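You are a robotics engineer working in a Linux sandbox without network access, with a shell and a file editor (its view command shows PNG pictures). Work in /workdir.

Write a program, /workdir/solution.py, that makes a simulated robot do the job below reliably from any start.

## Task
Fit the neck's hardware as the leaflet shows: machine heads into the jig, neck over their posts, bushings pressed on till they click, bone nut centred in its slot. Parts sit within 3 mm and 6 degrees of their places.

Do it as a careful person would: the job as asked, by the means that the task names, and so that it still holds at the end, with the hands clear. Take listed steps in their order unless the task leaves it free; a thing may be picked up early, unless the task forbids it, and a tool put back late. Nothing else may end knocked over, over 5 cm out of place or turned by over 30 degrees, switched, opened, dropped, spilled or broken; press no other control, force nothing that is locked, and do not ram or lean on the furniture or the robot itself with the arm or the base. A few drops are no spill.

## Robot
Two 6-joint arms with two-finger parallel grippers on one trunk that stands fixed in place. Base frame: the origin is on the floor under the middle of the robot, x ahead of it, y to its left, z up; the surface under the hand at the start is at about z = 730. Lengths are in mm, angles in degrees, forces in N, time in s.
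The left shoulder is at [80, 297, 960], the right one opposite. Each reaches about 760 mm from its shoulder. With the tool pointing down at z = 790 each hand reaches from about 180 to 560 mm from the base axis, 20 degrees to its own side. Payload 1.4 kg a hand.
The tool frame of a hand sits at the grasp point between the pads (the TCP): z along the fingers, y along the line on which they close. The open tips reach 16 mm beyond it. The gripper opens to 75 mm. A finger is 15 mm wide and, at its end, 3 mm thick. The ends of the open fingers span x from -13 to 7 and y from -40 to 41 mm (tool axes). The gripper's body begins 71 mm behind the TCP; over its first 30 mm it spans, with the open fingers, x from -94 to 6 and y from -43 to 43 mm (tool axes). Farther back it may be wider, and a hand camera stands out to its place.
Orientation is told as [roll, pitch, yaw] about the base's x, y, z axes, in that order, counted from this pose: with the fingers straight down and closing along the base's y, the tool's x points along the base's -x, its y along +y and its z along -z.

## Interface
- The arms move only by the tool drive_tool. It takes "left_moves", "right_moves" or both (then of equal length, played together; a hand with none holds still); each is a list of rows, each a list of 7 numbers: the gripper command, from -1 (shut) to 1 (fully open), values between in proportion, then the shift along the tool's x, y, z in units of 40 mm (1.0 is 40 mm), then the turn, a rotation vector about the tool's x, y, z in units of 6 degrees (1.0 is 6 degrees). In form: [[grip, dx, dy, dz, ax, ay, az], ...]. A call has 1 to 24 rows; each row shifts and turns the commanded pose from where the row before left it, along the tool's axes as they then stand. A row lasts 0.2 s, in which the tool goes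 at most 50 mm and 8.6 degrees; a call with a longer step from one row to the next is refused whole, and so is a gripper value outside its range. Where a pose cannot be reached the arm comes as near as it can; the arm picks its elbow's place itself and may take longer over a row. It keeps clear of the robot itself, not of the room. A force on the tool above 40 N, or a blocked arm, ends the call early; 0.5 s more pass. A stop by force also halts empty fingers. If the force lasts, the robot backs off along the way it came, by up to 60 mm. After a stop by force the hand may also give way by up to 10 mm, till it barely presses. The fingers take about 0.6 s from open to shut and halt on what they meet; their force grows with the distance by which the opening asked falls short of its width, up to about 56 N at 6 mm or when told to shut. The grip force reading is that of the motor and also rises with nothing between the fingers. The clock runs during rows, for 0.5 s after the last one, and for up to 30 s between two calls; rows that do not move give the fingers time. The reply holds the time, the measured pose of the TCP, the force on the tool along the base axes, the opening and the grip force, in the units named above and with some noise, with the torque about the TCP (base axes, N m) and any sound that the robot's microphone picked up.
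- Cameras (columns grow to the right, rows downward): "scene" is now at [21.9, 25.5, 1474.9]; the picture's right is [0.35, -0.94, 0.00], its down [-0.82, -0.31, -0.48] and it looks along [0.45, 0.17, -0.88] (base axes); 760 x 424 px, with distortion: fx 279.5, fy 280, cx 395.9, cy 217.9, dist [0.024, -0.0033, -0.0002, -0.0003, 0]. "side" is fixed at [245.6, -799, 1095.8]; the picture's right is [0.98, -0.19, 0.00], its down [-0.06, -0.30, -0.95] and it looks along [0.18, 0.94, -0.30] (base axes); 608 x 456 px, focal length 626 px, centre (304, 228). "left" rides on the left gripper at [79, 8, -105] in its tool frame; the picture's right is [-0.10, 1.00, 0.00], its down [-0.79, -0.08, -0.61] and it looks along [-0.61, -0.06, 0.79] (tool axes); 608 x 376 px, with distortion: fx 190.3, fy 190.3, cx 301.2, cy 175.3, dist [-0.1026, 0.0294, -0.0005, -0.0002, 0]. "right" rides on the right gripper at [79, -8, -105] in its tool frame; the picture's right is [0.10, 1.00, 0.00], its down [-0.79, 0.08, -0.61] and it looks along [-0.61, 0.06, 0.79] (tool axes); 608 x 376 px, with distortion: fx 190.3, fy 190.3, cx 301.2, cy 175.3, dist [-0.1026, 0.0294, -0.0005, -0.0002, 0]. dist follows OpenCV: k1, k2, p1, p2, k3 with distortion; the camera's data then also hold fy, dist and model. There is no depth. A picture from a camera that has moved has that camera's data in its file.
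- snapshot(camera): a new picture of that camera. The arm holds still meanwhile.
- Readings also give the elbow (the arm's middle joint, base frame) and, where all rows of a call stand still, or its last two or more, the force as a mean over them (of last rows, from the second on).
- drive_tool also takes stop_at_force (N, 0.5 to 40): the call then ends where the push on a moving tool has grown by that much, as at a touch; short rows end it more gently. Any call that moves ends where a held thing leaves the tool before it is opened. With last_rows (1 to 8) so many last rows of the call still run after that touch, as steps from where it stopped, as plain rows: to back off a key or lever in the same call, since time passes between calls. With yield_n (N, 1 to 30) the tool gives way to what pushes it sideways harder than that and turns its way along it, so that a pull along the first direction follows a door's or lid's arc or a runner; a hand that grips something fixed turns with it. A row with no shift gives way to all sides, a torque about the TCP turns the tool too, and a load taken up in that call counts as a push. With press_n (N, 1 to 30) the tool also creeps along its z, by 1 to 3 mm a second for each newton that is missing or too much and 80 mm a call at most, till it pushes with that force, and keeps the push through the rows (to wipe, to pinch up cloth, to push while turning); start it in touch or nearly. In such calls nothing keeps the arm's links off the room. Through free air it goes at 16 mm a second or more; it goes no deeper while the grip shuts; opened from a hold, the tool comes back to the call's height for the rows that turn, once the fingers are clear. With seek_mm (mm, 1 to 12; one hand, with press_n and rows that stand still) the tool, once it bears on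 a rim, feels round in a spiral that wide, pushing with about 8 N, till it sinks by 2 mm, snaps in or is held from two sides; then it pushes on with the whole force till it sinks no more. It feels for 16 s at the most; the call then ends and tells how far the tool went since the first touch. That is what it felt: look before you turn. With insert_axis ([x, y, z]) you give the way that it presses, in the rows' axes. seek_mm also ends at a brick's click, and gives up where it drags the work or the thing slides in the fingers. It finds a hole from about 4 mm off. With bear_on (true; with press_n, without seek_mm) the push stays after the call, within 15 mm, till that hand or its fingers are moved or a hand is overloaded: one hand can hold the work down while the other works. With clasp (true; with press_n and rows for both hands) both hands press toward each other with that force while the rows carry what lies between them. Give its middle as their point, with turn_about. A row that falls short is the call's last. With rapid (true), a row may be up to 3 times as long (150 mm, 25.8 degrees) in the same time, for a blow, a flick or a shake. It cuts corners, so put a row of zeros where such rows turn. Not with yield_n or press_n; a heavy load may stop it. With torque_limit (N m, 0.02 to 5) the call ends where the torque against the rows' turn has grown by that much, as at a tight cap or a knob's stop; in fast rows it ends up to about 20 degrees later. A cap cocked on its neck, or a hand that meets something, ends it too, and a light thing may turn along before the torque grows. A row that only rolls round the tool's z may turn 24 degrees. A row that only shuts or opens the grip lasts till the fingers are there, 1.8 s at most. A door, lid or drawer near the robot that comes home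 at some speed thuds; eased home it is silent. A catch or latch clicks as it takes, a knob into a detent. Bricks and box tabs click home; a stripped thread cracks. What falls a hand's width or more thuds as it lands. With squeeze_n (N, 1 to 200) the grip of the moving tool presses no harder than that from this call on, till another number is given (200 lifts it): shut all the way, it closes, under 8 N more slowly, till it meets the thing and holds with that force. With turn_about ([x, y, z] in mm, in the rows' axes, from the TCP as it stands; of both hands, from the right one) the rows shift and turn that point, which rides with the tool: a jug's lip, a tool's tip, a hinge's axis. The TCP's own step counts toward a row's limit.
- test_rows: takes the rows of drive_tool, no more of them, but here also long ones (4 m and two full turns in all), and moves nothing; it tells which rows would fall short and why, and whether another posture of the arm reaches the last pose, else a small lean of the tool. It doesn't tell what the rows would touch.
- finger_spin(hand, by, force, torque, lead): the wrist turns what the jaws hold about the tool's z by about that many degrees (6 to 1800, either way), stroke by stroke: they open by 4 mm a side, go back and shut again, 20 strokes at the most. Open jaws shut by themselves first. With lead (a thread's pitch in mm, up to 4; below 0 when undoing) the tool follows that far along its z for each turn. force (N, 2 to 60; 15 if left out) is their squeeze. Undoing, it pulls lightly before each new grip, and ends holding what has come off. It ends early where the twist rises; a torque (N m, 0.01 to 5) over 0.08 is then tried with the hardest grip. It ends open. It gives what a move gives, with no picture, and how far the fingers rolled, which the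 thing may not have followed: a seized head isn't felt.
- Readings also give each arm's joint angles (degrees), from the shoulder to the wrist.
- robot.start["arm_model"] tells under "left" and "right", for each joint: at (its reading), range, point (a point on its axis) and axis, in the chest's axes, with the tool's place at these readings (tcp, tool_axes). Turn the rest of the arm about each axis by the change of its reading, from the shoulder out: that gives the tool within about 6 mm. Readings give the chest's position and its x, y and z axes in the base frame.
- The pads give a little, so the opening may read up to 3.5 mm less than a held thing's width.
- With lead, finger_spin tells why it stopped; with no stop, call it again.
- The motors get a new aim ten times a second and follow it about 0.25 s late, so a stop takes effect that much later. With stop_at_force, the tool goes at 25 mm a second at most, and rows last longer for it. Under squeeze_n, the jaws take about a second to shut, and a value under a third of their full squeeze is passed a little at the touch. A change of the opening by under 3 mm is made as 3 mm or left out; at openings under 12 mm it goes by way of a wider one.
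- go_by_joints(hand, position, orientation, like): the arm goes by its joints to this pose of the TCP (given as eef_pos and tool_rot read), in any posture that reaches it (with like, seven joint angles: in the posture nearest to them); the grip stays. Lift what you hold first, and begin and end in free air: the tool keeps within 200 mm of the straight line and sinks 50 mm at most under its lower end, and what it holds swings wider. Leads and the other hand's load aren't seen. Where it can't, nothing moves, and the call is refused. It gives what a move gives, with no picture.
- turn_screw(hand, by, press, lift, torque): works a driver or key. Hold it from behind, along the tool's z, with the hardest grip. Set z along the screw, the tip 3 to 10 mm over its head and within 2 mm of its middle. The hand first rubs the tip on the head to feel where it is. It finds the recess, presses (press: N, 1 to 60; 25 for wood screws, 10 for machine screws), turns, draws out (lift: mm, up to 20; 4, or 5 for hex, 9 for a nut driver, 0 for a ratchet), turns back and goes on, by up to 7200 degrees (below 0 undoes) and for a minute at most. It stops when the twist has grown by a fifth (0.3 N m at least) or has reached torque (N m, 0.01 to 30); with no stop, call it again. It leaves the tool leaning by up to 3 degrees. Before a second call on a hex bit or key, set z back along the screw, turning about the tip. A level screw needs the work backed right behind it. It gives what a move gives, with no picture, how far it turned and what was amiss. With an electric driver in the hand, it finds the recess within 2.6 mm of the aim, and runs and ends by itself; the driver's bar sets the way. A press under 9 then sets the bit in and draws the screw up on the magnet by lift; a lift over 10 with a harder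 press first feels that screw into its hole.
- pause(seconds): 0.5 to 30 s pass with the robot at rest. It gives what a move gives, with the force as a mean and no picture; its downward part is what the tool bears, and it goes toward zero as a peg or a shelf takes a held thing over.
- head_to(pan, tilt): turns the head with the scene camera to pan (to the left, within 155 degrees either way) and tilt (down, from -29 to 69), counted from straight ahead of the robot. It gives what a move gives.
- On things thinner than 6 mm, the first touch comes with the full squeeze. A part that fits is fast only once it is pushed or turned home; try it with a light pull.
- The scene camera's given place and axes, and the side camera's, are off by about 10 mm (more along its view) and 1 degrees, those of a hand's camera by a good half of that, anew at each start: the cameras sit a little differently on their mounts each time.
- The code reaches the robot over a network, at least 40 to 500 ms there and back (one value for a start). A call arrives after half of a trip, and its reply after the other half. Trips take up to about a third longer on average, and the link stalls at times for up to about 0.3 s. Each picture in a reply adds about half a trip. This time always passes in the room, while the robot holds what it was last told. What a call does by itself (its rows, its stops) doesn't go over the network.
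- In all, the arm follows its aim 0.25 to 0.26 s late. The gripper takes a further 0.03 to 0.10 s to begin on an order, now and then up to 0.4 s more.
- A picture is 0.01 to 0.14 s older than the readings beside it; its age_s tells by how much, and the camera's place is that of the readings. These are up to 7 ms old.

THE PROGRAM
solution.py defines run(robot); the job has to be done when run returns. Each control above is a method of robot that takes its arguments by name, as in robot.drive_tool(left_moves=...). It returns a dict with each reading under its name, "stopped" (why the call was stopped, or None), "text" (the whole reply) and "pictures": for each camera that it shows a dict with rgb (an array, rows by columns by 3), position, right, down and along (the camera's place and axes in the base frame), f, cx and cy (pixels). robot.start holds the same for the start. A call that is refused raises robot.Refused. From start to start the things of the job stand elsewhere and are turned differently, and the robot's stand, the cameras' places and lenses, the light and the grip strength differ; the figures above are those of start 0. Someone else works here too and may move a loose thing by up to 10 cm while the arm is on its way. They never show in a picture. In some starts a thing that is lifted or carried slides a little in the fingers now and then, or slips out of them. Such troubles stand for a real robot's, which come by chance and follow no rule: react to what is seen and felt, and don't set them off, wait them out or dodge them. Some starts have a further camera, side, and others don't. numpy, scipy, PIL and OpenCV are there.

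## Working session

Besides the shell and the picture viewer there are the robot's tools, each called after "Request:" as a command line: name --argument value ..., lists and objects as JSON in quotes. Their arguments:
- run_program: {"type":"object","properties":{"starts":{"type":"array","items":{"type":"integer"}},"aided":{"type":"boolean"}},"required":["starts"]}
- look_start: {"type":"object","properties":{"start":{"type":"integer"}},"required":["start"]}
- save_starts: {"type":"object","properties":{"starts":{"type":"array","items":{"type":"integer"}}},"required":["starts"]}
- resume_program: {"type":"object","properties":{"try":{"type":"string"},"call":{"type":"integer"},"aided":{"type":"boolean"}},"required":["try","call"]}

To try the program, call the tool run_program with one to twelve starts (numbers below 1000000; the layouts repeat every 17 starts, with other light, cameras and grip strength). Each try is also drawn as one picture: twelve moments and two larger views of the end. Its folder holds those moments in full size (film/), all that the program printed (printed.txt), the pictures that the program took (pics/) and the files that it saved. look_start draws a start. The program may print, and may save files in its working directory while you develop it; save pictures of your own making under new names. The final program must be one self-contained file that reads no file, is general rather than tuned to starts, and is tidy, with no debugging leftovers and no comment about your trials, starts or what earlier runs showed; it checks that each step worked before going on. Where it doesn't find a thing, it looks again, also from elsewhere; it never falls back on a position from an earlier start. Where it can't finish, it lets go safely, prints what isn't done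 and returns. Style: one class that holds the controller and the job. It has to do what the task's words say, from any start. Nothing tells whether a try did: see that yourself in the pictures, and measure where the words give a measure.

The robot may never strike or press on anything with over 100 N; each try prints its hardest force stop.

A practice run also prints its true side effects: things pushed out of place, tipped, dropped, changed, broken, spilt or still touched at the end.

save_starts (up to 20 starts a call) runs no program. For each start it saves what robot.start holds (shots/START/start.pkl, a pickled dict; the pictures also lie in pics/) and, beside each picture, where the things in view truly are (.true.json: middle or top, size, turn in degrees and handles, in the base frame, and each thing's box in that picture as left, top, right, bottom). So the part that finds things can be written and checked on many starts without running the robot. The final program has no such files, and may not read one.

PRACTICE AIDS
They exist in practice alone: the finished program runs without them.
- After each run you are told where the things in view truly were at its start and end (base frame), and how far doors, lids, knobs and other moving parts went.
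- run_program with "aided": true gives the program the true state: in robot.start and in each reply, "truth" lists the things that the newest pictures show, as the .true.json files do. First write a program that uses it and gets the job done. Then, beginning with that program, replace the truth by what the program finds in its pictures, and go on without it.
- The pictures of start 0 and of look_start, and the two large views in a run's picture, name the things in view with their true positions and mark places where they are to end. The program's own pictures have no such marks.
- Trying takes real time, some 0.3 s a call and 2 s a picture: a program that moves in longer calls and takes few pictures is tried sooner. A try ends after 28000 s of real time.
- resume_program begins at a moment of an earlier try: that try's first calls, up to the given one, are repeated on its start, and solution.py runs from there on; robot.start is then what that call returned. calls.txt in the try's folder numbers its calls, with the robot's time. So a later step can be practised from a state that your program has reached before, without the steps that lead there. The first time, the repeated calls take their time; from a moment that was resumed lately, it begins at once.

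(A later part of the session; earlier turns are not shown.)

Request:
run_program --starts '[183,184,185,186,187,188,189,190,191,192,193,194]'

```text
start 183: the program ran to its end; ended at 1227 s after 600 calls; force stops 0; side effects: none; picture: runs/067_start183/film.png
truly, at the start (base frame, mm): maple guitar neck middle [376.0, 97.0, 765.0], turned -90.0 degrees; treble machine head middle [470.0, 27.0, 757.0], turned -86.0 degrees; treble machine head middle [470.0, -24.0, 757.0], turned -95.0 degrees; treble machine head middle [470.0, -79.0, 757.0], turned -88.0 degrees; bass machine head middle [470.0, -130.0, 757.0], turned -86.0 degrees; bass machine head middle [473.0, -196.0, 757.0], turned -128.0 degrees; bass machine head middle [394.0, -270.0, 757.0], turned 144.0 degrees; bone string nut middle [473.0, 220.0, 752.0], turned -90.0 degrees; brass bushing middle [452.0, 162.0, 752.0], turned 90.0 degrees; brass bushing middle [452.0, 122.0, 752.0], turned 90.0 degrees; brass bushing middle [452.0, 82.0, 752.0], turned 90.0 degrees; brass bushing middle [494.0, 162.0, 752.0], turned 90.0 degrees; brass bushing middle [494.0, 122.0, 752.0], turned 90.0 degrees; brass bushing middle [494.0, 82.0, 752.0], turned 90.0 degrees; green job board middle [494.0, 100.0, 741.0], turned -90.0 degrees
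truly, at the end (base frame, mm): maple guitar neck middle [582.0, 97.0, 777.0], turned -92.0 degrees; treble machine head middle [537.0, -181.0, 772.0], turned -92.0 degrees; treble machine head middle [539.0, -108.0, 772.0], turned -91.0 degrees; treble machine head middle [538.0, -144.0, 772.0], turned -92.0 degrees; bass machine head middle [613.0, -109.0, 772.0], turned -92.0 degrees; bass machine head middle [612.0, -147.0, 772.0], turned -92.0 degrees; bass machine head middle [611.0, -184.0, 772.0], turned -92.0 degrees; bone string nut middle [577.0, -51.0, 789.0], turned -91.0 degrees; brass bushing middle [555.0, -105.0, 778.0], turned 36.0 degrees; brass bushing middle [553.0, -179.0, 778.0], turned 57.0 degrees; brass bushing middle [596.0, -144.0, 778.0], turned 57.0 degrees; brass bushing middle [554.0, -142.0, 778.0], turned 24.0 degrees; brass bushing middle [595.0, -181.0, 778.0], turned 35.0 degrees; brass bushing middle [597.0, -107.0, 778.0], turned 59.0 degrees; yellow power plug middle [593.0, -449.0, 736.0], turned 92.0 degrees; white power plug middle [632.0, -414.0, 736.0], turned 91.0 degrees

start 184: the program ran to its end; ended at 1094 s after 522 calls; force stops 0; side effects: none; picture: runs/067_start184/film.png
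truly, at the start (base frame, mm): maple guitar neck middle [376.0, 97.0, 765.0], turned -90.0 degrees; treble machine head middle [470.0, 27.0, 757.0], turned -86.0 degrees; treble machine head middle [470.0, -24.0, 757.0], turned -95.0 degrees; treble machine head middle [470.0, -79.0, 757.0], turned -88.0 degrees; bass machine head middle [470.0, -130.0, 757.0], turned -86.0 degrees; bass machine head middle [474.0, -226.0, 757.0], turned -95.0 degrees; bass machine head middle [382.0, -285.0, 753.0], turned 150.0 degrees; bone string nut middle [473.0, 220.0, 752.0], turned -90.0 degrees; brass bushing middle [452.0, 162.0, 752.0], turned 90.0 degrees; brass bushing middle [452.0, 122.0, 752.0], turned 90.0 degrees; brass bushing middle [452.0, 82.0, 752.0], turned 90.0 degrees; brass bushing middle [494.0, 162.0, 752.0], turned 90.0 degrees; brass bushing middle [494.0, 122.0, 752.0], turned 90.0 degrees; brass bushing middle [494.0, 82.0, 752.0], turned 90.0 degrees; green job board middle [494.0, 100.0, 741.0], turned -90.0 degrees; headstock jig middle [590.0, 106.0, 758.0], turned -90.0 degrees
truly, at the end (base frame, mm): maple guitar neck middle [590.0, 98.0, 777.0], turned -90.0 degrees; treble machine head middle [554.0, -108.0, 772.0], turned -90.0 degrees; treble machine head middle [554.0, -145.0, 772.0], turned -90.0 degrees; treble machine head middle [554.0, -182.0, 772.0], turned -90.0 degrees; bass machine head middle [628.0, -108.0, 772.0], turned -90.0 degrees; bass machine head middle [628.0, -145.0, 772.0], turned -90.0 degrees; bass machine head middle [628.0, -182.0, 772.0], turned -90.0 degrees; bone string nut middle [589.0, -50.0, 789.0], turned -90.0 degrees; brass bushing middle [570.0, -179.0, 778.0], turned 35.0 degrees; brass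 bushing middle [570.0, -105.0, 778.0], turned 60.0 degrees; brass bushing middle [612.0, -142.0, 778.0], turned 60.0 degrees; brass bushing middle [570.0, -142.0, 778.0], turned 37.0 degrees; brass bushing middle [612.0, -179.0, 778.0], turned 66.0 degrees; brass bushing middle [612.0, -105.0, 778.0], turned 61.0 degrees; yellow power plug middle [593.0, -449.0, 736.0], turned 92.0 degrees; white power plug middle [632.0, -414.0, 736.0], turned 91.0 degrees
truly, parts that move: mailer right inner wall turns from 90 (shut) to 0 (open) degrees: -0 at the start, -0 to -0 on the way, -0 at the end; mailer right front ear turns from 90 (shut) to 0 (open) degrees: -0 at the start, -0 to -0 on the way, -0 at the end

start 185: the program ran to its end; ended at 1460 s after 644 calls; force stops 0; side effects: none; picture: runs/067_start185/film.png
truly, at the start (base frame, mm): maple guitar neck middle [426.0, 247.0, 765.0], turned -90.0 degrees; treble machine head middle [520.0, 177.0, 757.0], turned -86.0 degrees; treble machine head middle [520.0, 126.0, 757.0], turned -95.0 degrees; treble machine head middle [520.0, 71.0, 757.0], turned -88.0 degrees; bass machine head middle [520.0, 20.0, 757.0], turned -86.0 degrees; bass machine head middle [537.0, -75.0, 757.0], turned -84.0 degrees; bass machine head middle [440.0, -115.0, 757.0], turned -131.0 degrees; bone string nut middle [523.0, 370.0, 752.0], turned -90.0 degrees; brass bushing middle [502.0, 312.0, 752.0], turned 90.0 degrees; brass bushing middle [502.0, 272.0, 752.0], turned 90.0 degrees; brass bushing middle [502.0, 232.0, 752.0], turned 90.0 degrees; brass bushing middle [544.0, 312.0, 752.0], turned 90.0 degrees; brass bushing middle [544.0, 272.0, 752.0], turned 90.0 degrees; brass bushing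 middle [544.0, 232.0, 752.0], turned 90.0 degrees; green job board middle [544.0, 250.0, 741.0], turned -90.0 degrees; headstock jig middle [640.0, 256.0, 758.0], turned -90.0 degrees
truly, at the end (base frame, mm): maple guitar neck middle [613.0, 246.0, 777.0], turned -94.0 degrees; treble machine head middle [560.0, 7.0, 772.0], turned -94.0 degrees; treble machine head middle [562.0, 44.0, 772.0], turned -94.0 degrees; treble machine head middle [557.0, -30.0, 772.0], turned -94.0 degrees; bass machine head middle [631.0, -35.0, 772.0], turned -94.0 degrees; bass machine head middle [636.0, 39.0, 772.0], turned -94.0 degrees; bass machine head middle [634.0, 2.0, 772.0], turned -94.0 degrees; bone string nut middle [602.0, 99.0, 789.0], turned -94.0 degrees; brass bushing middle [574.0, -29.0, 778.0], turned 44.0 degrees; brass bushing middle [578.0, 45.0, 778.0], turned 71.0 degrees; brass bushing middle [615.0, -31.0, 778.0], turned 51.0 degrees; brass bushing middle [576.0, 8.0, 778.0], turned 58.0 degrees; brass bushing middle [618.0, 6.0, 778.0], turned 57.0 degrees; brass bushing middle [620.0, 43.0, 778.0], turned 72.0 degrees; green job board middle [544.0, 250.0, 741.0], turned -90.0 degrees; headstock jig middle [613.0, 255.0, 758.0], turned -94.0 degrees

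start 186: the program ran to its end; ended at 1095 s after 547 calls; force stops 0; side effects: none; picture: runs/067_start186/film.png
truly, at the start (base frame, mm): maple guitar neck middle [376.0, 47.0, 765.0], turned -90.0 degrees; treble machine head middle [470.0, -23.0, 757.0], turned -86.0 degrees; treble machine head middle [470.0, -74.0, 757.0], turned -95.0 degrees; treble machine head middle [458.0, -272.0, 757.0], turned -97.0 degrees; bass machine head middle [470.0, -180.0, 757.0], turned -86.0 degrees; bass machine head middle [366.0, -321.0, 757.0], turned 134.0 degrees; bass machine head middle [467.0, -329.0, 752.0], turned 3.0 degrees; bone string nut middle [473.0, 170.0, 752.0], turned -90.0 degrees; brass bushing middle [452.0, 112.0, 752.0], turned 90.0 degrees; brass bushing middle [452.0, 72.0, 752.0], turned 90.0 degrees; brass bushing middle [452.0, 32.0, 752.0], turned 90.0 degrees; brass bushing middle [494.0, 112.0, 752.0], turned 90.0 degrees; brass bushing middle [494.0, 72.0, 752.0], turned 90.0 degrees; brass bushing middle [494.0, 32.0, 752.0], turned 90.0 degrees; green job board middle [494.0, 50.0, 741.0], turned -90.0 degrees
truly, at the end (base frame, mm): maple guitar neck middle [590.0, 48.0, 777.0], turned -90.0 degrees; treble machine head middle [554.0, -158.0, 772.0], turned -90.0 degrees; treble machine head middle [554.0, -195.0, 772.0], turned -90.0 degrees; treble machine head middle [554.0, -232.0, 772.0], turned -90.0 degrees; bass machine head middle [628.0, -158.0, 772.0], turned -90.0 degrees; bass machine head middle [628.0, -232.0, 772.0], turned -90.0 degrees; bass machine head middle [628.0, -195.0, 772.0], turned -90.0 degrees; bone string nut middle [591.0, -100.0, 789.0], turned -90.0 degrees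; brass bushing middle [570.0, -229.0, 778.0], turned 59.0 degrees; brass bushing middle [570.0, -192.0, 778.0], turned 60.0 degrees; brass bushing middle [612.0, -155.0, 778.0], turned 60.0 degrees; brass bushing middle [570.0, -155.0, 778.0], turned 60.0 degrees; brass bushing middle [612.0, -229.0, 778.0], turned 58.0 degrees; brass bushing middle [612.0, -192.0, 778.0], turned 60.0 degrees; yellow power plug middle [593.0, -499.0, 736.0], turned 92.0 degrees; white power plug middle [632.0, -464.0, 736.0], turned 91.0 degrees

start 187: the program ran to its end; ended at 1202 s after 591 calls; force stops 0; side effects: none; picture: runs/067_start187/film.png
truly, at the start (base frame, mm): maple guitar neck middle [276.0, 147.0, 765.0], turned -90.0 degrees; treble machine head middle [370.0, 77.0, 757.0], turned -86.0 degrees; treble machine head middle [370.0, 26.0, 757.0], turned -95.0 degrees; treble machine head middle [302.0, -215.0, 757.0], turned -4.0 degrees; bass machine head middle [370.0, -80.0, 757.0], turned -86.0 degrees; bass machine head middle [363.0, -249.0, 750.0], turned 171.0 degrees; bass machine head middle [370.0, -187.0, 757.0], turned -88.0 degrees; bone string nut middle [373.0, 270.0, 752.0], turned -90.0 degrees; brass bushing middle [352.0, 212.0, 752.0], turned 90.0 degrees; brass bushing middle [352.0, 172.0, 752.0], turned 90.0 degrees; brass bushing middle [352.0, 132.0, 752.0], turned 90.0 degrees; brass bushing middle [394.0, 212.0, 752.0], turned 90.0 degrees; brass bushing middle [394.0, 172.0, 752.0], turned 90.0 degrees; brass bushing middle [394.0, 132.0, 752.0], turned 90.0 degrees; green job board middle [394.0, 150.0, 741.0], turned -90.0 degrees; headstock jig middle [490.0, 156.0, 758.0], turned -90.0 degrees
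truly, at the end (base frame, mm): maple guitar neck middle [490.0, 147.0, 777.0], turned -90.0 degrees; treble machine head middle [454.0, -58.0, 772.0], turned -90.0 degrees; treble machine head middle [454.0, -95.0, 772.0], turned -89.0 degrees; treble machine head middle [454.0, -132.0, 772.0], turned -89.0 degrees; bass machine head middle [528.0, -95.0, 772.0], turned -90.0 degrees; bass machine head middle [528.0, -132.0, 772.0], turned -90.0 degrees; bass machine head middle [528.0, -58.0, 772.0], turned -90.0 degrees; bone string nut middle [490.0, -1.0, 789.0], turned -90.0 degrees; brass bushing middle [470.0, -93.0, 778.0], turned 66.0 degrees; brass bushing middle [470.0, -130.0, 778.0], turned 37.0 degrees; brass bushing middle [512.0, -56.0, 778.0], turned 55.0 degrees; brass bushing middle [470.0, -56.0, 778.0], turned 59.0 degrees; brass bushing middle [512.0, -93.0, 778.0], turned 50.0 degrees; brass bushing middle [512.0, -130.0, 778.0], turned 39.0 degrees; yellow power plug middle [493.0, -399.0, 736.0], turned 92.0 degrees; white power plug middle [532.0, -364.0, 736.0], turned 91.0 degrees

start 188: the program ran to its end; ended at 1217 s after 612 calls; force stops 0; side effects: none; picture: runs/067_start188/film.png
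truly, at the start (base frame, mm): maple guitar neck middle [376.0, 147.0, 765.0], turned -90.0 degrees; treble machine head middle [487.0, 79.0, 757.0], turned -60.0 degrees; treble machine head middle [470.0, 26.0, 757.0], turned -95.0 degrees; treble machine head middle [470.0, -29.0, 757.0], turned -88.0 degrees; bass machine head middle [470.0, -80.0, 757.0], turned -86.0 degrees; bass machine head middle [470.0, -136.0, 757.0], turned -95.0 degrees; bass machine head middle [388.0, -233.0, 753.0], turned 150.0 degrees; bone string nut middle [473.0, 270.0, 752.0], turned -90.0 degrees; brass bushing middle [452.0, 212.0, 752.0], turned 90.0 degrees; brass bushing middle [452.0, 172.0, 752.0], turned 90.0 degrees; brass bushing middle [452.0, 132.0, 752.0], turned 90.0 degrees; brass bushing middle [494.0, 212.0, 752.0], turned 90.0 degrees; brass bushing middle [494.0, 172.0, 752.0], turned 90.0 degrees; brass bushing middle [494.0, 132.0, 752.0], turned 90.0 degrees; green job board middle [494.0, 150.0, 741.0], turned -90.0 degrees; headstock jig middle [590.0, 156.0, 758.0], turned -90.0 degrees
truly, at the end (base frame, mm): maple guitar neck middle [579.0, 146.0, 777.0], turned -92.0 degrees; treble machine head middle [534.0, -132.0, 772.0], turned -92.0 degrees; treble machine head middle [537.0, -58.0, 772.0], turned -92.0 degrees; treble machine head middle [535.0, -95.0, 772.0], turned -92.0 degrees; bass machine head middle [609.0, -97.0, 772.0], turned -92.0 degrees; bass machine head middle [610.0, -60.0, 772.0], turned -92.0 degrees; bass machine head middle [608.0, -134.0, 772.0], turned -92.0 degrees; bone string nut middle [574.0, -2.0, 789.0], turned -92.0 degrees; brass bushing middle [552.0, -93.0, 778.0], turned 52.0 degrees; brass bushing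 middle [553.0, -56.0, 778.0], turned 90.0 degrees; brass bushing middle [592.0, -131.0, 778.0], turned 56.0 degrees; brass bushing middle [550.0, -130.0, 778.0], turned 33.0 degrees; brass bushing middle [594.0, -94.0, 778.0], turned 36.0 degrees; brass bushing middle [595.0, -57.0, 778.0], turned 73.0 degrees; yellow power plug middle [593.0, -399.0, 736.0], turned 92.0 degrees; white power plug middle [632.0, -364.0, 736.0], turned 91.0 degrees

start 189: the program ran to its end; ended at 1318 s after 652 calls; force stops 0; side effects: none; picture: runs/067_start189/film.png
truly, at the start (base frame, mm): maple guitar neck middle [376.0, 147.0, 765.0], turned -90.0 degrees; treble machine head middle [470.0, 77.0, 757.0], turned -86.0 degrees; treble machine head middle [470.0, 26.0, 757.0], turned -95.0 degrees; treble machine head middle [470.0, -29.0, 757.0], turned -88.0 degrees; bass machine head middle [470.0, -80.0, 757.0], turned -86.0 degrees; bass machine head middle [476.0, -171.0, 757.0], turned -81.0 degrees; bass machine head middle [380.0, -220.0, 757.0], turned 105.0 degrees; bone string nut middle [473.0, 270.0, 752.0], turned -90.0 degrees; brass bushing middle [452.0, 212.0, 752.0], turned 90.0 degrees; brass bushing middle [452.0, 172.0, 752.0], turned 90.0 degrees; brass bushing middle [452.0, 132.0, 752.0], turned 90.0 degrees; brass bushing middle [494.0, 212.0, 752.0], turned 90.0 degrees; brass bushing middle [494.0, 172.0, 752.0], turned 90.0 degrees; brass bushing middle [494.0, 132.0, 752.0], turned 90.0 degrees; green job board middle [494.0, 150.0, 741.0], turned -90.0 degrees; headstock jig middle [590.0, 156.0, 758.0], turned -90.0 degrees
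truly, at the end (base frame, mm): maple guitar neck middle [569.0, 145.0, 777.0], turned -94.0 degrees; treble machine head middle [516.0, -94.0, 772.0], turned -93.0 degrees; treble machine head middle [518.0, -57.0, 772.0], turned -93.0 degrees; treble machine head middle [513.0, -131.0, 772.0], turned -93.0 degrees; bass machine head middle [589.0, -99.0, 772.0], turned -94.0 degrees; bass machine head middle [592.0, -62.0, 772.0], turned -94.0 degrees; bass machine head middle [587.0, -136.0, 772.0], turned -94.0 degrees; bone string nut middle [558.0, -2.0, 789.0], turned -94.0 degrees; brass bushing middle [532.0, -93.0, 778.0], turned 65.0 degrees; brass bushing middle [534.0, -56.0, 778.0], turned 51.0 degrees; brass bushing middle [571.0, -132.0, 778.0], turned 72.0 degrees; brass bushing middle [529.0, -130.0, 778.0], turned 49.0 degrees; brass bushing middle [576.0, -59.0, 778.0], turned 51.0 degrees; brass bushing middle [574.0, -95.0, 778.0], turned 43.0 degrees; yellow power plug middle [593.0, -399.0, 736.0], turned 92.0 degrees; white power plug middle [632.0, -364.0, 736.0], turned 91.0 degrees

start 190: the program ran to its end; ended at 1629 s after 777 calls; force stops 0; side effects: none; picture: runs/067_start190/film.png
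truly, at the start (base frame, mm): maple guitar neck middle [376.0, 197.0, 765.0], turned -90.0 degrees; treble machine head middle [470.0, 127.0, 757.0], turned -86.0 degrees; treble machine head middle [470.0, 76.0, 757.0], turned -95.0 degrees; treble machine head middle [489.0, -23.0, 757.0], turned 128.0 degrees; bass machine head middle [397.0, -162.0, 757.0], turned -9.0 degrees; bass machine head middle [482.0, -107.0, 757.0], turned 173.0 degrees; bass machine head middle [458.0, -187.0, 748.0], turned -86.0 degrees; bone string nut middle [473.0, 320.0, 752.0], turned -90.0 degrees; brass bushing middle [452.0, 262.0, 752.0], turned 90.0 degrees; brass bushing middle [452.0, 222.0, 752.0], turned 90.0 degrees; brass bushing middle [452.0, 182.0, 752.0], turned 90.0 degrees; brass bushing middle [494.0, 262.0, 752.0], turned 90.0 degrees; brass bushing middle [494.0, 222.0, 752.0], turned 90.0 degrees; brass bushing middle [494.0, 182.0, 752.0], turned 90.0 degrees; green job board middle [494.0, 200.0, 741.0], turned -90.0 degrees; headstock jig middle [590.0, 206.0, 758.0], turned -90.0 degrees
truly, at the end (base frame, mm): maple guitar neck middle [570.0, 193.0, 777.0], turned -92.0 degrees; treble machine head middle [523.0, -48.0, 772.0], turned -93.0 degrees; treble machine head middle [524.0, -11.0, 772.0], turned -92.0 degrees; treble machine head middle [521.0, -85.0, 772.0], turned -93.0 degrees; bass machine head middle [596.0, -51.0, 772.0], turned -94.0 degrees; bass machine head middle [595.0, -88.0, 772.0], turned -93.0 degrees; bass machine head middle [598.0, -14.0, 772.0], turned -92.0 degrees; bone string nut middle [564.0, 45.0, 789.0], turned -92.0 degrees; brass bushing middle [540.0, -9.0, 778.0], turned 57.0 degrees; brass bushing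 middle [537.0, -83.0, 778.0], turned 46.0 degrees; brass bushing middle [581.0, -48.0, 778.0], turned 46.0 degrees; brass bushing middle [539.0, -46.0, 778.0], turned 27.0 degrees; brass bushing middle [579.0, -85.0, 778.0], turned 48.0 degrees; brass bushing middle [582.0, -11.0, 778.0], turned 79.0 degrees; yellow power plug middle [593.0, -349.0, 736.0], turned 92.0 degrees; green job board middle [494.0, 200.0, 741.0], turned -90.0 degrees
truly, parts that move: mailer right front ear turns from 90 (shut) to 0 (open) degrees: -0 at the start, -0 to -0 on the way, -0 at the end

start 191: the program ran to its end; ended at 1223 s after 606 calls; force stops 0; side effects: none; picture: runs/067_start191/film.png
truly, at the start (base frame, mm): maple guitar neck middle [376.0, 147.0, 765.0], turned -90.0 degrees; treble machine head middle [470.0, 77.0, 757.0], turned -86.0 degrees; treble machine head middle [470.0, 26.0, 757.0], turned -95.0 degrees; treble machine head middle [470.0, -29.0, 757.0], turned -88.0 degrees; bass machine head middle [470.0, -80.0, 757.0], turned -86.0 degrees; bass machine head middle [392.0, -227.0, 754.0], turned 45.0 degrees; bass machine head middle [481.0, -233.0, 752.0], turned 41.0 degrees; bone string nut middle [473.0, 270.0, 752.0], turned -90.0 degrees; brass bushing middle [452.0, 212.0, 752.0], turned 90.0 degrees; brass bushing middle [452.0, 172.0, 752.0], turned 90.0 degrees; brass bushing middle [452.0, 132.0, 752.0], turned 90.0 degrees; brass bushing middle [494.0, 212.0, 752.0], turned 90.0 degrees; brass bushing middle [494.0, 172.0, 752.0], turned 90.0 degrees; brass bushing middle [494.0, 132.0, 752.0], turned 90.0 degrees; green job board middle [494.0, 150.0, 741.0], turned -90.0 degrees; headstock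 jig middle [590.0, 156.0, 758.0], turned -90.0 degrees
truly, at the end (base frame, mm): maple guitar neck middle [567.0, 141.0, 777.0], turned -93.0 degrees; treble machine head middle [517.0, -136.0, 772.0], turned -93.0 degrees; treble machine head middle [521.0, -62.0, 772.0], turned -93.0 degrees; treble machine head middle [519.0, -99.0, 772.0], turned -93.0 degrees; bass machine head middle [595.0, -66.0, 772.0], turned -93.0 degrees; bass machine head middle [591.0, -139.0, 772.0], turned -93.0 degrees; bass machine head middle [593.0, -102.0, 772.0], turned -93.0 degrees; bone string nut middle [561.0, -7.0, 789.0], turned -93.0 degrees; brass bushing middle [533.0, -135.0, 778.0], turned 30.0 degrees; brass bushing middle [537.0, -61.0, 778.0], turned 45.0 degrees; brass bushing middle [577.0, -100.0, 778.0], turned 78.0 degrees; brass bushing middle [535.0, -98.0, 778.0], turned 47.0 degrees; brass bushing middle [575.0, -137.0, 778.0], turned 34.0 degrees; brass bushing middle [579.0, -63.0, 778.0], turned 81.0 degrees; yellow power plug middle [593.0, -399.0, 736.0], turned 92.0 degrees; white power plug middle [632.0, -364.0, 736.0], turned 91.0 degrees

start 192: the program ran to its end; ended at 1070 s after 497 calls; force stops 0; side effects: none; picture: runs/067_start192/film.png
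truly, at the start (base frame, mm): maple guitar neck middle [326.0, 97.0, 765.0], turned -90.0 degrees; treble machine head middle [420.0, 27.0, 757.0], turned -86.0 degrees; treble machine head middle [420.0, -24.0, 757.0], turned -95.0 degrees; treble machine head middle [420.0, -79.0, 757.0], turned -88.0 degrees; bass machine head middle [420.0, -130.0, 757.0], turned -86.0 degrees; bass machine head middle [420.0, -186.0, 757.0], turned -95.0 degrees; bass machine head middle [416.0, -267.0, 757.0], turned 98.0 degrees; bone string nut middle [423.0, 220.0, 752.0], turned -90.0 degrees; brass bushing middle [402.0, 162.0, 752.0], turned 90.0 degrees; brass bushing middle [402.0, 122.0, 752.0], turned 90.0 degrees; brass bushing middle [402.0, 82.0, 752.0], turned 90.0 degrees; brass bushing middle [444.0, 162.0, 752.0], turned 90.0 degrees; brass bushing middle [444.0, 122.0, 752.0], turned 90.0 degrees; brass bushing middle [444.0, 82.0, 752.0], turned 90.0 degrees; green job board middle [444.0, 100.0, 741.0], turned -90.0 degrees; headstock jig middle [540.0, 106.0, 758.0], turned -90.0 degrees
truly, at the end (base frame, mm): maple guitar neck middle [540.0, 98.0, 777.0], turned -90.0 degrees; treble machine head middle [504.0, -145.0, 772.0], turned -90.0 degrees; treble machine head middle [504.0, -182.0, 772.0], turned -90.0 degrees; treble machine head middle [504.0, -108.0, 772.0], turned -90.0 degrees; bass machine head middle [578.0, -108.0, 772.0], turned -90.0 degrees; bass machine head middle [577.0, -145.0, 772.0], turned -91.0 degrees; bass machine head middle [577.0, -182.0, 772.0], turned -91.0 degrees; bone string nut middle [541.0, -51.0, 789.0], turned -90.0 degrees; brass bushing middle [519.0, -142.0, 778.0], turned 41.0 degrees; brass bushing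 middle [519.0, -105.0, 778.0], turned 75.0 degrees; brass bushing middle [562.0, -179.0, 778.0], turned 60.0 degrees; brass bushing middle [520.0, -179.0, 778.0], turned 39.0 degrees; brass bushing middle [561.0, -142.0, 778.0], turned 60.0 degrees; brass bushing middle [561.0, -105.0, 778.0], turned 62.0 degrees; yellow power plug middle [543.0, -449.0, 736.0], turned 92.0 degrees; white power plug middle [582.0, -414.0, 736.0], turned 91.0 degrees

start 193: the program ran to its end; ended at 923 s after 479 calls; force stops 0; side effects: none; picture: runs/067_start193/film.png
truly, at the start (base frame, mm): maple guitar neck middle [326.0, 97.0, 765.0], turned -90.0 degrees; treble machine head middle [420.0, 27.0, 757.0], turned -86.0 degrees; treble machine head middle [420.0, -24.0, 757.0], turned -95.0 degrees; treble machine head middle [420.0, -79.0, 757.0], turned -88.0 degrees; bass machine head middle [420.0, -130.0, 757.0], turned -86.0 degrees; bass machine head middle [420.0, -186.0, 757.0], turned -95.0 degrees; bass machine head middle [373.0, -286.0, 753.0], turned 171.0 degrees; bone string nut middle [423.0, 220.0, 752.0], turned -90.0 degrees; brass bushing middle [402.0, 162.0, 752.0], turned 90.0 degrees; brass bushing middle [402.0, 122.0, 752.0], turned 90.0 degrees; brass bushing middle [402.0, 82.0, 752.0], turned 90.0 degrees; brass bushing middle [444.0, 162.0, 752.0], turned 90.0 degrees; brass bushing middle [444.0, 122.0, 752.0], turned 90.0 degrees; brass bushing middle [444.0, 82.0, 752.0], turned 90.0 degrees; green job board middle [444.0, 100.0, 741.0], turned -90.0 degrees; headstock jig middle [540.0, 106.0, 758.0], turned -90.0 degrees
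truly, at the end (base frame, mm): maple guitar neck middle [540.0, 98.0, 777.0], turned -90.0 degrees; treble machine head middle [503.0, -145.0, 772.0], turned -89.0 degrees; treble machine head middle [504.0, -182.0, 772.0], turned -89.0 degrees; treble machine head middle [503.0, -108.0, 772.0], turned -90.0 degrees; bass machine head middle [577.0, -108.0, 772.0], turned -90.0 degrees; bass machine head middle [577.0, -145.0, 772.0], turned -90.0 degrees; bass machine head middle [578.0, -182.0, 772.0], turned -90.0 degrees; bone string nut middle [540.0, -50.0, 789.0], turned -90.0 degrees; brass bushing middle [519.0, -179.0, 778.0], turned 43.0 degrees; brass bushing middle [519.0, -142.0, 778.0], turned 60.0 degrees; brass bushing middle [561.0, -105.0, 778.0], turned 60.0 degrees; brass bushing middle [519.0, -105.0, 778.0], turned 49.0 degrees; brass bushing middle [561.0, -142.0, 778.0], turned 61.0 degrees; brass bushing middle [561.0, -179.0, 778.0], turned 61.0 degrees; yellow power plug middle [543.0, -449.0, 736.0], turned 92.0 degrees; white power plug middle [582.0, -414.0, 736.0], turned 91.0 degrees

start 194: the program ran to its end; ended at 1335 s after 670 calls; force stops 0; side effects: none; picture: runs/067_start194/film.png
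truly, at the start (base frame, mm): maple guitar neck middle [426.0, 197.0, 765.0], turned -90.0 degrees; treble machine head middle [498.0, 133.0, 757.0], turned 166.0 degrees; treble machine head middle [520.0, 76.0, 757.0], turned -95.0 degrees; treble machine head middle [537.0, 17.0, 757.0], turned -79.0 degrees; bass machine head middle [520.0, -30.0, 757.0], turned -86.0 degrees; bass machine head middle [447.0, -193.0, 748.0], turned -116.0 degrees; bass machine head middle [520.0, -136.0, 757.0], turned -88.0 degrees; bone string nut middle [523.0, 320.0, 752.0], turned -90.0 degrees; brass bushing middle [502.0, 262.0, 752.0], turned 90.0 degrees; brass bushing middle [502.0, 222.0, 752.0], turned 90.0 degrees; brass bushing middle [502.0, 182.0, 752.0], turned 90.0 degrees; brass bushing middle [544.0, 262.0, 752.0], turned 90.0 degrees; brass bushing middle [544.0, 222.0, 752.0], turned 90.0 degrees; brass bushing middle [544.0, 182.0, 752.0], turned 90.0 degrees; green job board middle [544.0, 200.0, 741.0], turned -90.0 degrees
truly, at the end (base frame, mm): maple guitar neck middle [615.0, 191.0, 777.0], turned -94.0 degrees; treble machine head middle [560.0, -85.0, 772.0], turned -94.0 degrees; treble machine head middle [565.0, -11.0, 772.0], turned -93.0 degrees; treble machine head middle [563.0, -48.0, 772.0], turned -93.0 degrees; bass machine head middle [634.0, -90.0, 772.0], turned -93.0 degrees; bass machine head middle [637.0, -52.0, 772.0], turned -93.0 degrees; bass machine head middle [639.0, -16.0, 772.0], turned -93.0 degrees; bone string nut middle [606.0, 43.0, 789.0], turned -94.0 degrees; brass bushing middle [576.0, -84.0, 778.0], turned 45.0 degrees; brass bushing middle [581.0, -10.0, 778.0], turned 76.0 degrees; brass bushing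 middle [621.0, -50.0, 778.0], turned 57.0 degrees; brass bushing middle [579.0, -47.0, 778.0], turned 45.0 degrees; brass bushing middle [618.0, -87.0, 778.0], turned 45.0 degrees; brass bushing middle [623.0, -13.0, 778.0], turned 78.0 degrees; green job board middle [544.0, 200.0, 741.0], turned -90.0 degrees; yellow power plug middle [643.0, -349.0, 736.0], turned 92.0 degrees
truly, parts that move: mailer right inner wall turns from 90 (shut) to 0 (open) degrees: -0 at the start, -0 to -0 on the way, -0 at the end; mailer right front ear turns from 90 (shut) to 0 (open) degrees: -0 at the start, -0 to -0 on the way, -0 at the end
```

```bash
cd /workdir; cmp solution.py old/final_067.py && echo same; for s in $(seq 183 194); do d=runs/067_start$s; echo "$s printed:[$(cat $d/printed.txt | tr '\n' ' ' | cut -c1-200)] gbj: $(grep go_by_joints $d/calls.txt | awk '{print $1}' | tr '\n' ' ')"; done; head -5 runs/067_start183/calls.txt | cut -c1-200; cat /tmp/ev.py; cat /tmp/strip.py
python - <<'E'
import numpy as np
# neck x,y,turn ; nut x,y,turn ; six bushings
D={183:((582,97,-92),(577,-51,-91),[(555,-105),(553,-179),(596,-144),(554,-142),(595,-181),(597,-107)]),
184:((590,98,-90),(589,-50,-90),[(570,-179),(570,-105),(612,-142),(570,-142),(612,-179),(612,-105)]),
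185:((613,246,-94),(602,99,-94),[(574,-29),(578,45),(615,-31),(576,8),(618,6),(620,43)]),
186:((590,48,-90),(591,-100,-90),[(570,-229),(570,-192),(612,-155),(570,-155),(612,-229),(612,-192)]),
187:((490,147,-90),(490,-1,-90),[(470,-93),(470,-130),(512,-56),(470,-56),(512,-93),(512,-130)]),
188:((579,146,-92),(574,-2,-92),[(552,-93),(553,-56),(592,-131),(550,-130),(594,-94),(595,-57)]),
189:((569,145,-94),(558,-2,-94),[(532,-93),(534,-56),(571,-132),(529,-130),(576,-59),(574,-95)]),
190:((570,193,-92),(564,45,-92),[(540,-9),(537,-83),(581,-48),(539,-46),(579,-85),(582,-11)]),
191:((567,141,-93),(561,-7,-93),[(533,-135),(537,-61),(577,-100),(535,-98),(575,-137),(579,-63)]),
192:((540,98,-90),(541,-51,-90),[(519,-142),(519,-105),(562,-179),(520,-179),(561,-142),(561,-105)]),
193:((540,98,-90),(540,-50,-90),[(519,-179),(519,-142),(561,-105),(519,-105),(561,-142),(561,-179)]),
194:((615,191,-94),(606,43,-94),[(576,-84),(581,-10),(621,-50),(579,-47),(618,-87),(623,-13)])}
for s,(n,t,b) in D.items():
    c=np.mean(b,0); u=c-np.array(n[:2]); u/=np.linalg.norm(u); v=np.array([-u[1],u[0]])
    d=np.array(t[:2])-n[:2]
    print(s,'nut along %.1f across %.1f turn %d'%(d@u,d@v,t[2]-n[2]))
E
```

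```text
same
183 printed:[] gbj: 1 2 
184 printed:[] gbj: 1 2 
185 printed:[] gbj: 1 2 377 473 
186 printed:[] gbj: 1 2 
187 printed:[] gbj: 1 2 295 
188 printed:[] gbj: 1 2 309 342 394 
189 printed:[] gbj: 1 2 
190 printed:[] gbj: 1 2 
191 printed:[] gbj: 1 2 
192 printed:[] gbj: 1 2 467 
193 printed:[] gbj: 1 2 
194 printed:[] gbj: 1 2 
1 1.8 s go_by_joints
2 2.7 s go_by_joints
3 5.7 s drive_tool
4 10.3 s drive_tool
5 10.5 s snapshot
import sys,glob,cv2,numpy as np
def around(run,call,before=1,after=2):
    L=[l.split() for l in open(f'/workdir/runs/{run}/calls.txt')]
    snaps=[int(l[0]) for l in L if l[3]=='snapshot']
    F=sorted(f for f in glob.glob(f'/workdir/runs/{run}/pics/*.png') if '/000_' not in f)
    assert len(F)==len(snaps),(len(F),len(snaps))
    k=sum(s<call for s in snaps);out=[]
    for i in range(k-before,k+after):
        im=cv2.imread(F[i]);im=cv2.resize(im[20:300,80:530],(450,280));cv2.putText(im,f'{run[4:]} call {snaps[i]} {F[i].split("/")[-1]}',(3,14),0,.5,(0,255,255),1);out.append(im)
    return np.hstack(out)
ev=[a.split(':') for a in sys.argv[2:]]
cv2.imwrite(sys.argv[1],np.vstack([around(r,int(c)) for r,c in ev]))
import sys,glob,cv2,numpy as np
run,a,b,step=sys.argv[1],*map(int,sys.argv[2:5]);w=int(sys.argv[5]) if len(sys.argv)>5 else 300
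L=[l.split() for l in open(f'/workdir/runs/{run}/calls.txt')]
snaps=[(int(l[0]),l[1]) for l in L if l[3]=='snapshot']
F=sorted(f for f in glob.glob(f'/workdir/runs/{run}/pics/*.png') if '/000_' not in f);out=[]
for (c,t),f in [(s,f) for s,f in zip(snaps,F) if a<=s[0]<=b][::step]:
    im=cv2.resize(cv2.imread(f)[20:280,130:480],(w,w*260//350),interpolation=cv2.INTER_AREA);cv2.putText(im,f'{c} {t}s {f.split("/")[-1][:5]}',(3,14),0,.5,(0,255,255),1);out.append(im)
n=1500//w
while len(out)%n: out.append(out[0]*0)
cv2.imwrite(sys.argv[6] if len(sys.argv)>6 else '/workdir/v/a.png',np.vstack([np.hstack(out[i:i+n]) for i in range(0,len(out),n)]))
183 nut along 148.1 across -0.7 turn 1
184 nut along 148.0 across -1.6 turn 0
185 nut along 147.4 across -1.1 turn 0
186 nut along 148.0 across 0.4 turn 0
187 nut along 148.0 across -0.6 turn 0
188 nut along 148.1 across -1.1 turn 0
189 nut along 147.4 across -1.0 turn 0
190 nut along 148.1 across 0.4 turn 0
191 nut along 148.1 across 0.8 turn 0
192 nut along 149.0 across 0.8 turn 0
193 nut along 148.0 across 0.0 turn 0
194 nut along 148.3 across 0.5 turn 0
```

View /workdir/runs/067_start190/film.png

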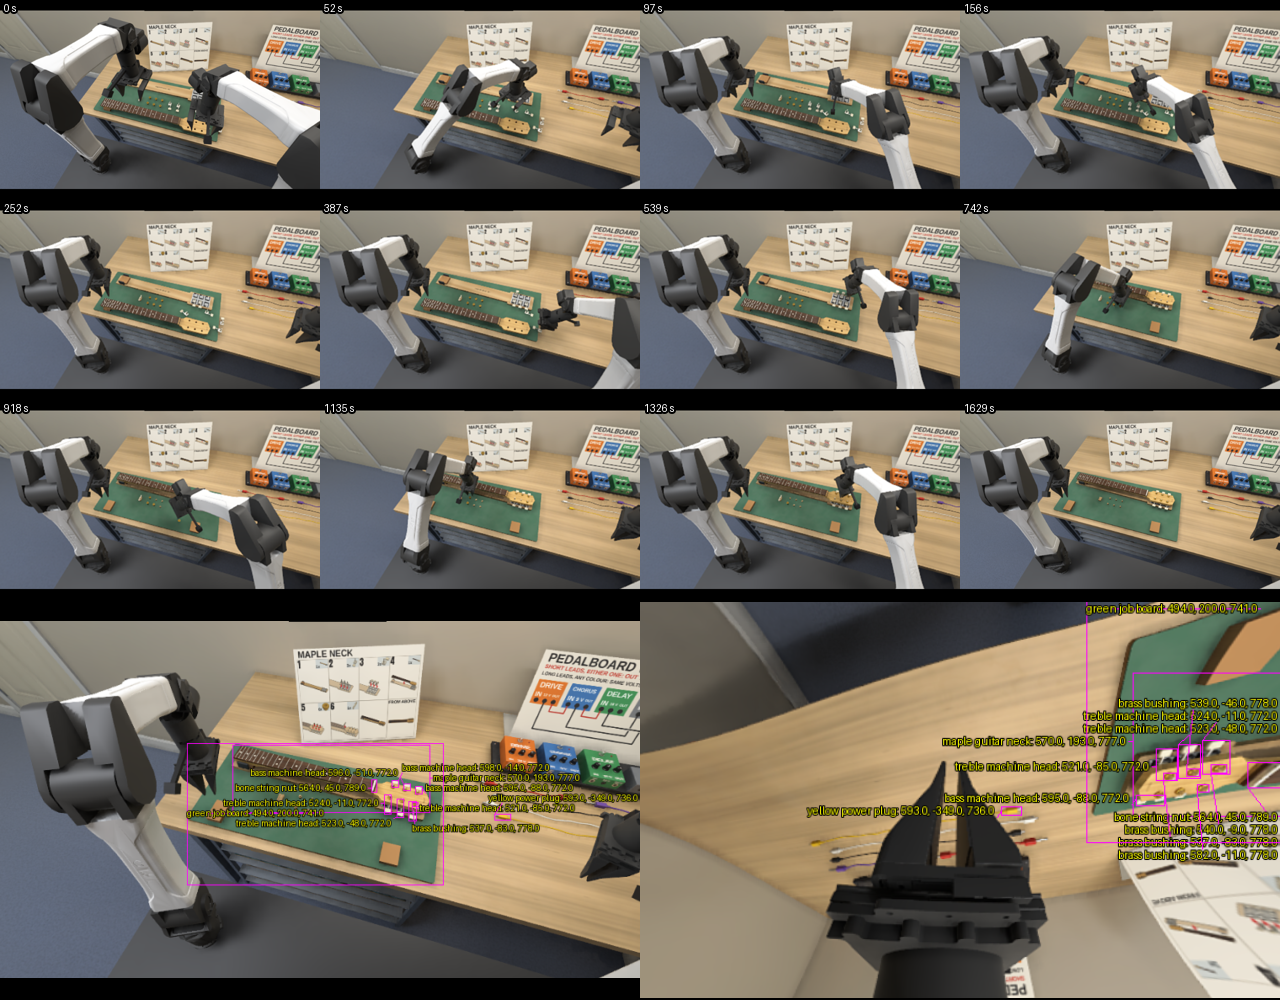

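```bash
cd /workdir && python /tmp/ev.py v/a.png 067_start185:377 067_start185:473 067_start187:295 067_start192:467 && python /tmp/ev.py v/b.png 067_start188:309 067_start188:342 067_start188:394; grep -n "go_by_joints" solution.py; python /tmp/strip.py 067_start190 330 777 3 250 v/c.png
```

```text
1032:                return self.take(self.robot.go_by_joints(hand=hand.name, position=self.reply[hand.name + "_eef_pos"],
```

View /workdir/v/a.png

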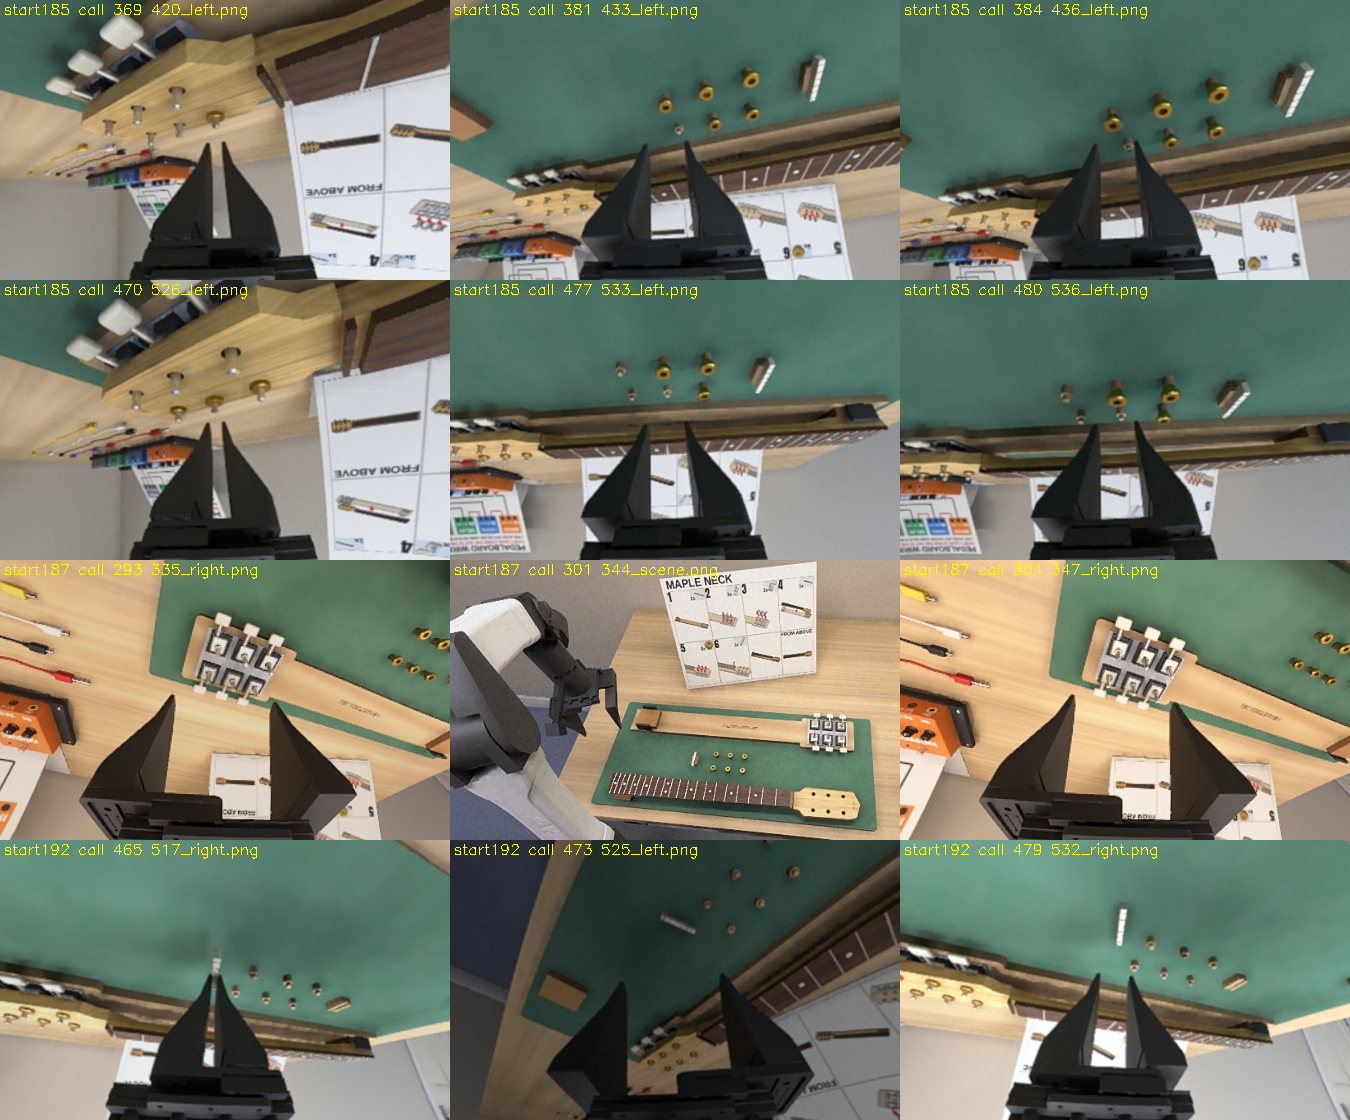

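View /workdir/v/b.png

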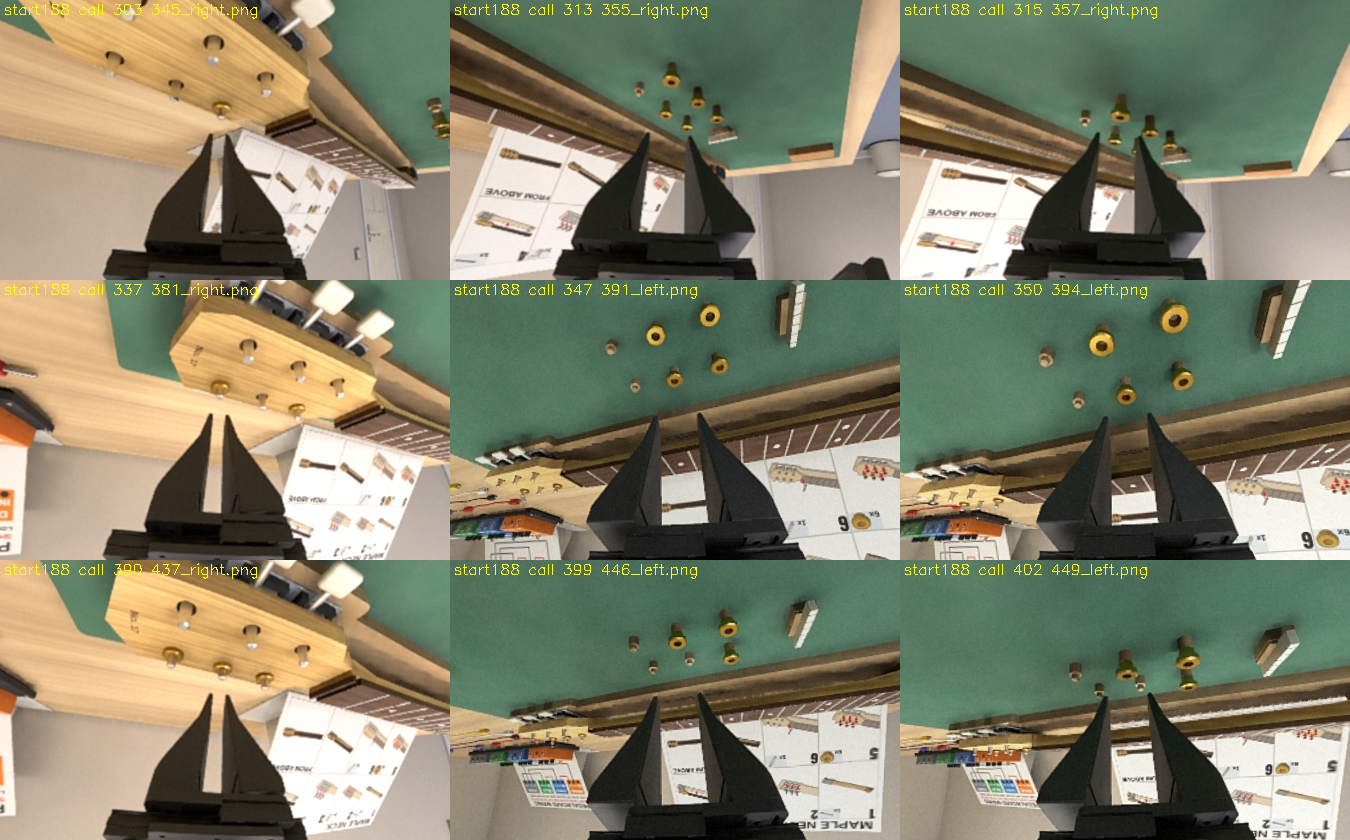

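```bash
cd /workdir && sed -n 1018,1080p solution.py; sed -n 435,497p runs/067_start192/calls.txt | awk '{printf "%s:%s:%s ",$1,$2,$4}'; python /tmp/strip.py 067_start192 436 497 1 300 v/d.png; ls runs/067_start192 | head
```

```text
            rows += self.rows_to(hand, goal, hand.aim, 3 if rapid else 1)
            hand.aim = goal
        for first in range(0, len(rows), 24):
            self.take(self.robot.drive_tool(rapid=rapid, **{hand.name + "_moves": rows[first:first + 24]}))
            if self.reply["stopped"] or "out of reach" in self.reply["text"]:
                self.take_aim(hand)
                return False
        return True

    def take_aim(self, hand):
        """Sets the commanded pose to the present one, so that it is known again."""
        for _ in range(2):
            hand.aim = self.pose_read(hand)
            try:
                return self.take(self.robot.go_by_joints(hand=hand.name, position=self.reply[hand.name + "_eef_pos"],
                                                         orientation=self.reply[hand.name + "_tool_rot"]))
            except self.robot.Refused:   # the arm may not be at rest yet
                self.take(self.robot.pause(seconds=0.5))
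        hand.lead_cover[6:9, 6:9] += np.eye(3) * 3.0 ** 2

    def follow(self, hand, path, in_free_air=True):
        """Goes through joint postures and ends at rest. Learns from where the arm ends."""
        commands, way, run, last = [], np.zeros(6), np.zeros(6), hand.q
        for q in path:
            change = np.where(np.abs(q - last) > 0.12 * DEG, q - last, 0)
            run = np.where(change * way < 0, 0, run) + np.abs(change)
            way, last = np.where(change != 0, np.sign(change), way), last + change
            commands.append(self.lead(hand, q, way))
        if not self.command(hand, commands + commands[-1:] * 3 + [self.lead(hand, path[-1])]) and in_free_air:
            raise RuntimeError("the %s arm was stopped: %s" % (hand.name, self.reply["stopped"]))
        short, terms = path[-1] - hand.q, self.lead_terms(hand, path[-1], way)
        moved = (run > 0.8 * DEG) & (np.abs(short) < 2.5 * DEG) & in_free_air
        noise = (np.eye(6) * (0.14 * DEG) ** 2 + terms[:, 6:9] @ terms[:, 6:9].T * 0.7 ** 2)[moved][:, moved]
        link = hand.lead_cover @ terms[moved].T
        gain = link @ np.linalg.inv(terms[moved] @ link + noise)
        hand.lead += gain @ short[moved]
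        hand.lead_cover -= gain @ link.T
        hand.lead_cover = (hand.lead_cover + hand.lead_cover.T) / 2

    def line(self, hand, q, goal, step):
        """Joint postures along a straight way from a posture to a pose, slower at the ends."""
        start, end = self.true_tool(hand, q)[0], self.solve(hand, goal)[0]
        way = gap(self.true_tool(hand, end)[0], start)
        count = 2 + int(max(np.linalg.norm(way[:3]) / step, np.abs(end - q).max() / (0.25 * step * DEG)))
        share = (1 - np.cos(np.arange(1, count + 1) / count * np.pi))[:, None] / 2
        guess = q + (end - q) * share
        axes = (turn(way[3:] * share) @ start[:3, :3] if np.abs(end - q)[5] < 60 * DEG
                else self.true_tool(hand, guess)[0][:, :3, :3])
        return list(self.solve(hand, pose(start[:3, 3] + way[:3] * share, axes), guess)[0][:-1]) + [end]

    def move(self, hand, *goals, step=25.0):
        path = [hand.q]
        for goal in goals:
            path += self.line(hand, path[-1], goal, step)
        self.follow(hand, path[1:])

    def rise(self, hand, height):
        self.move(hand, flat(z=height) @ self.place(hand), step=6.0)

    def travel(self, hand, goal):
        """Goes to a pose, high enough to pass over everything on the board."""
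        stops = [self.place(hand), goal]
        if np.abs(gap(*stops)[[0, 1, 5]] / [30, 30, 0.3]).max() < 1:
435:928.7:snapshot 436:930.1:pause 437:933.4:drive_tool 438:933.7:snapshot 439:936.4:drive_tool 440:939.8:drive_tool 441:941.3:drive_tool 442:943.8:drive_tool 443:944.1:snapshot 444:950.8:drive_tool 445:951.1:snapshot 446:952.5:snapshot 447:955.0:drive_tool 448:958.0:drive_tool 449:959.5:drive_tool 450:962.3:drive_tool 451:962.9:test_rows 452:968.5:drive_tool 453:969.7:drive_tool 454:975.3:drive_tool 455:976.5:drive_tool 456:976.7:snapshot 457:978.0:pause 458:981.6:drive_tool 459:981.9:snapshot 460:983.2:pause 461:985.6:drive_tool 462:988.6:drive_tool 463:990.1:drive_tool 464:992.7:drive_tool 465:992.9:snapshot 466:996.5:drive_tool 467:997.5:go_by_joints 468:999.0:drive_tool 469:1001.8:drive_tool 470:1002.3:test_rows 471:1007.9:drive_tool 472:1012.9:drive_tool 473:1013.1:snapshot 474:1014.5:pause 475:1016.8:test_rows 476:1022.0:drive_tool 477:1027.6:drive_tool 478:1028.9:drive_tool 479:1029.2:snapshot 480:1033.0:drive_tool 481:1033.3:snapshot 482:1035.4:drive_tool 483:1038.4:drive_tool 484:1040.0:drive_tool 485:1042.5:drive_tool 486:1042.9:snapshot 487:1047.6:drive_tool 488:1047.9:snapshot 489:1051.6:drive_tool 490:1051.9:snapshot 491:1055.7:drive_tool 492:1057.3:drive_tool 493:1060.1:drive_tool 494:1060.3:snapshot 495:1061.8:snapshot 496:1068.9:drive_tool 497:1069.8:drive_tool calls.txt
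film
film.png
pics
printed.txt
solution.py
```

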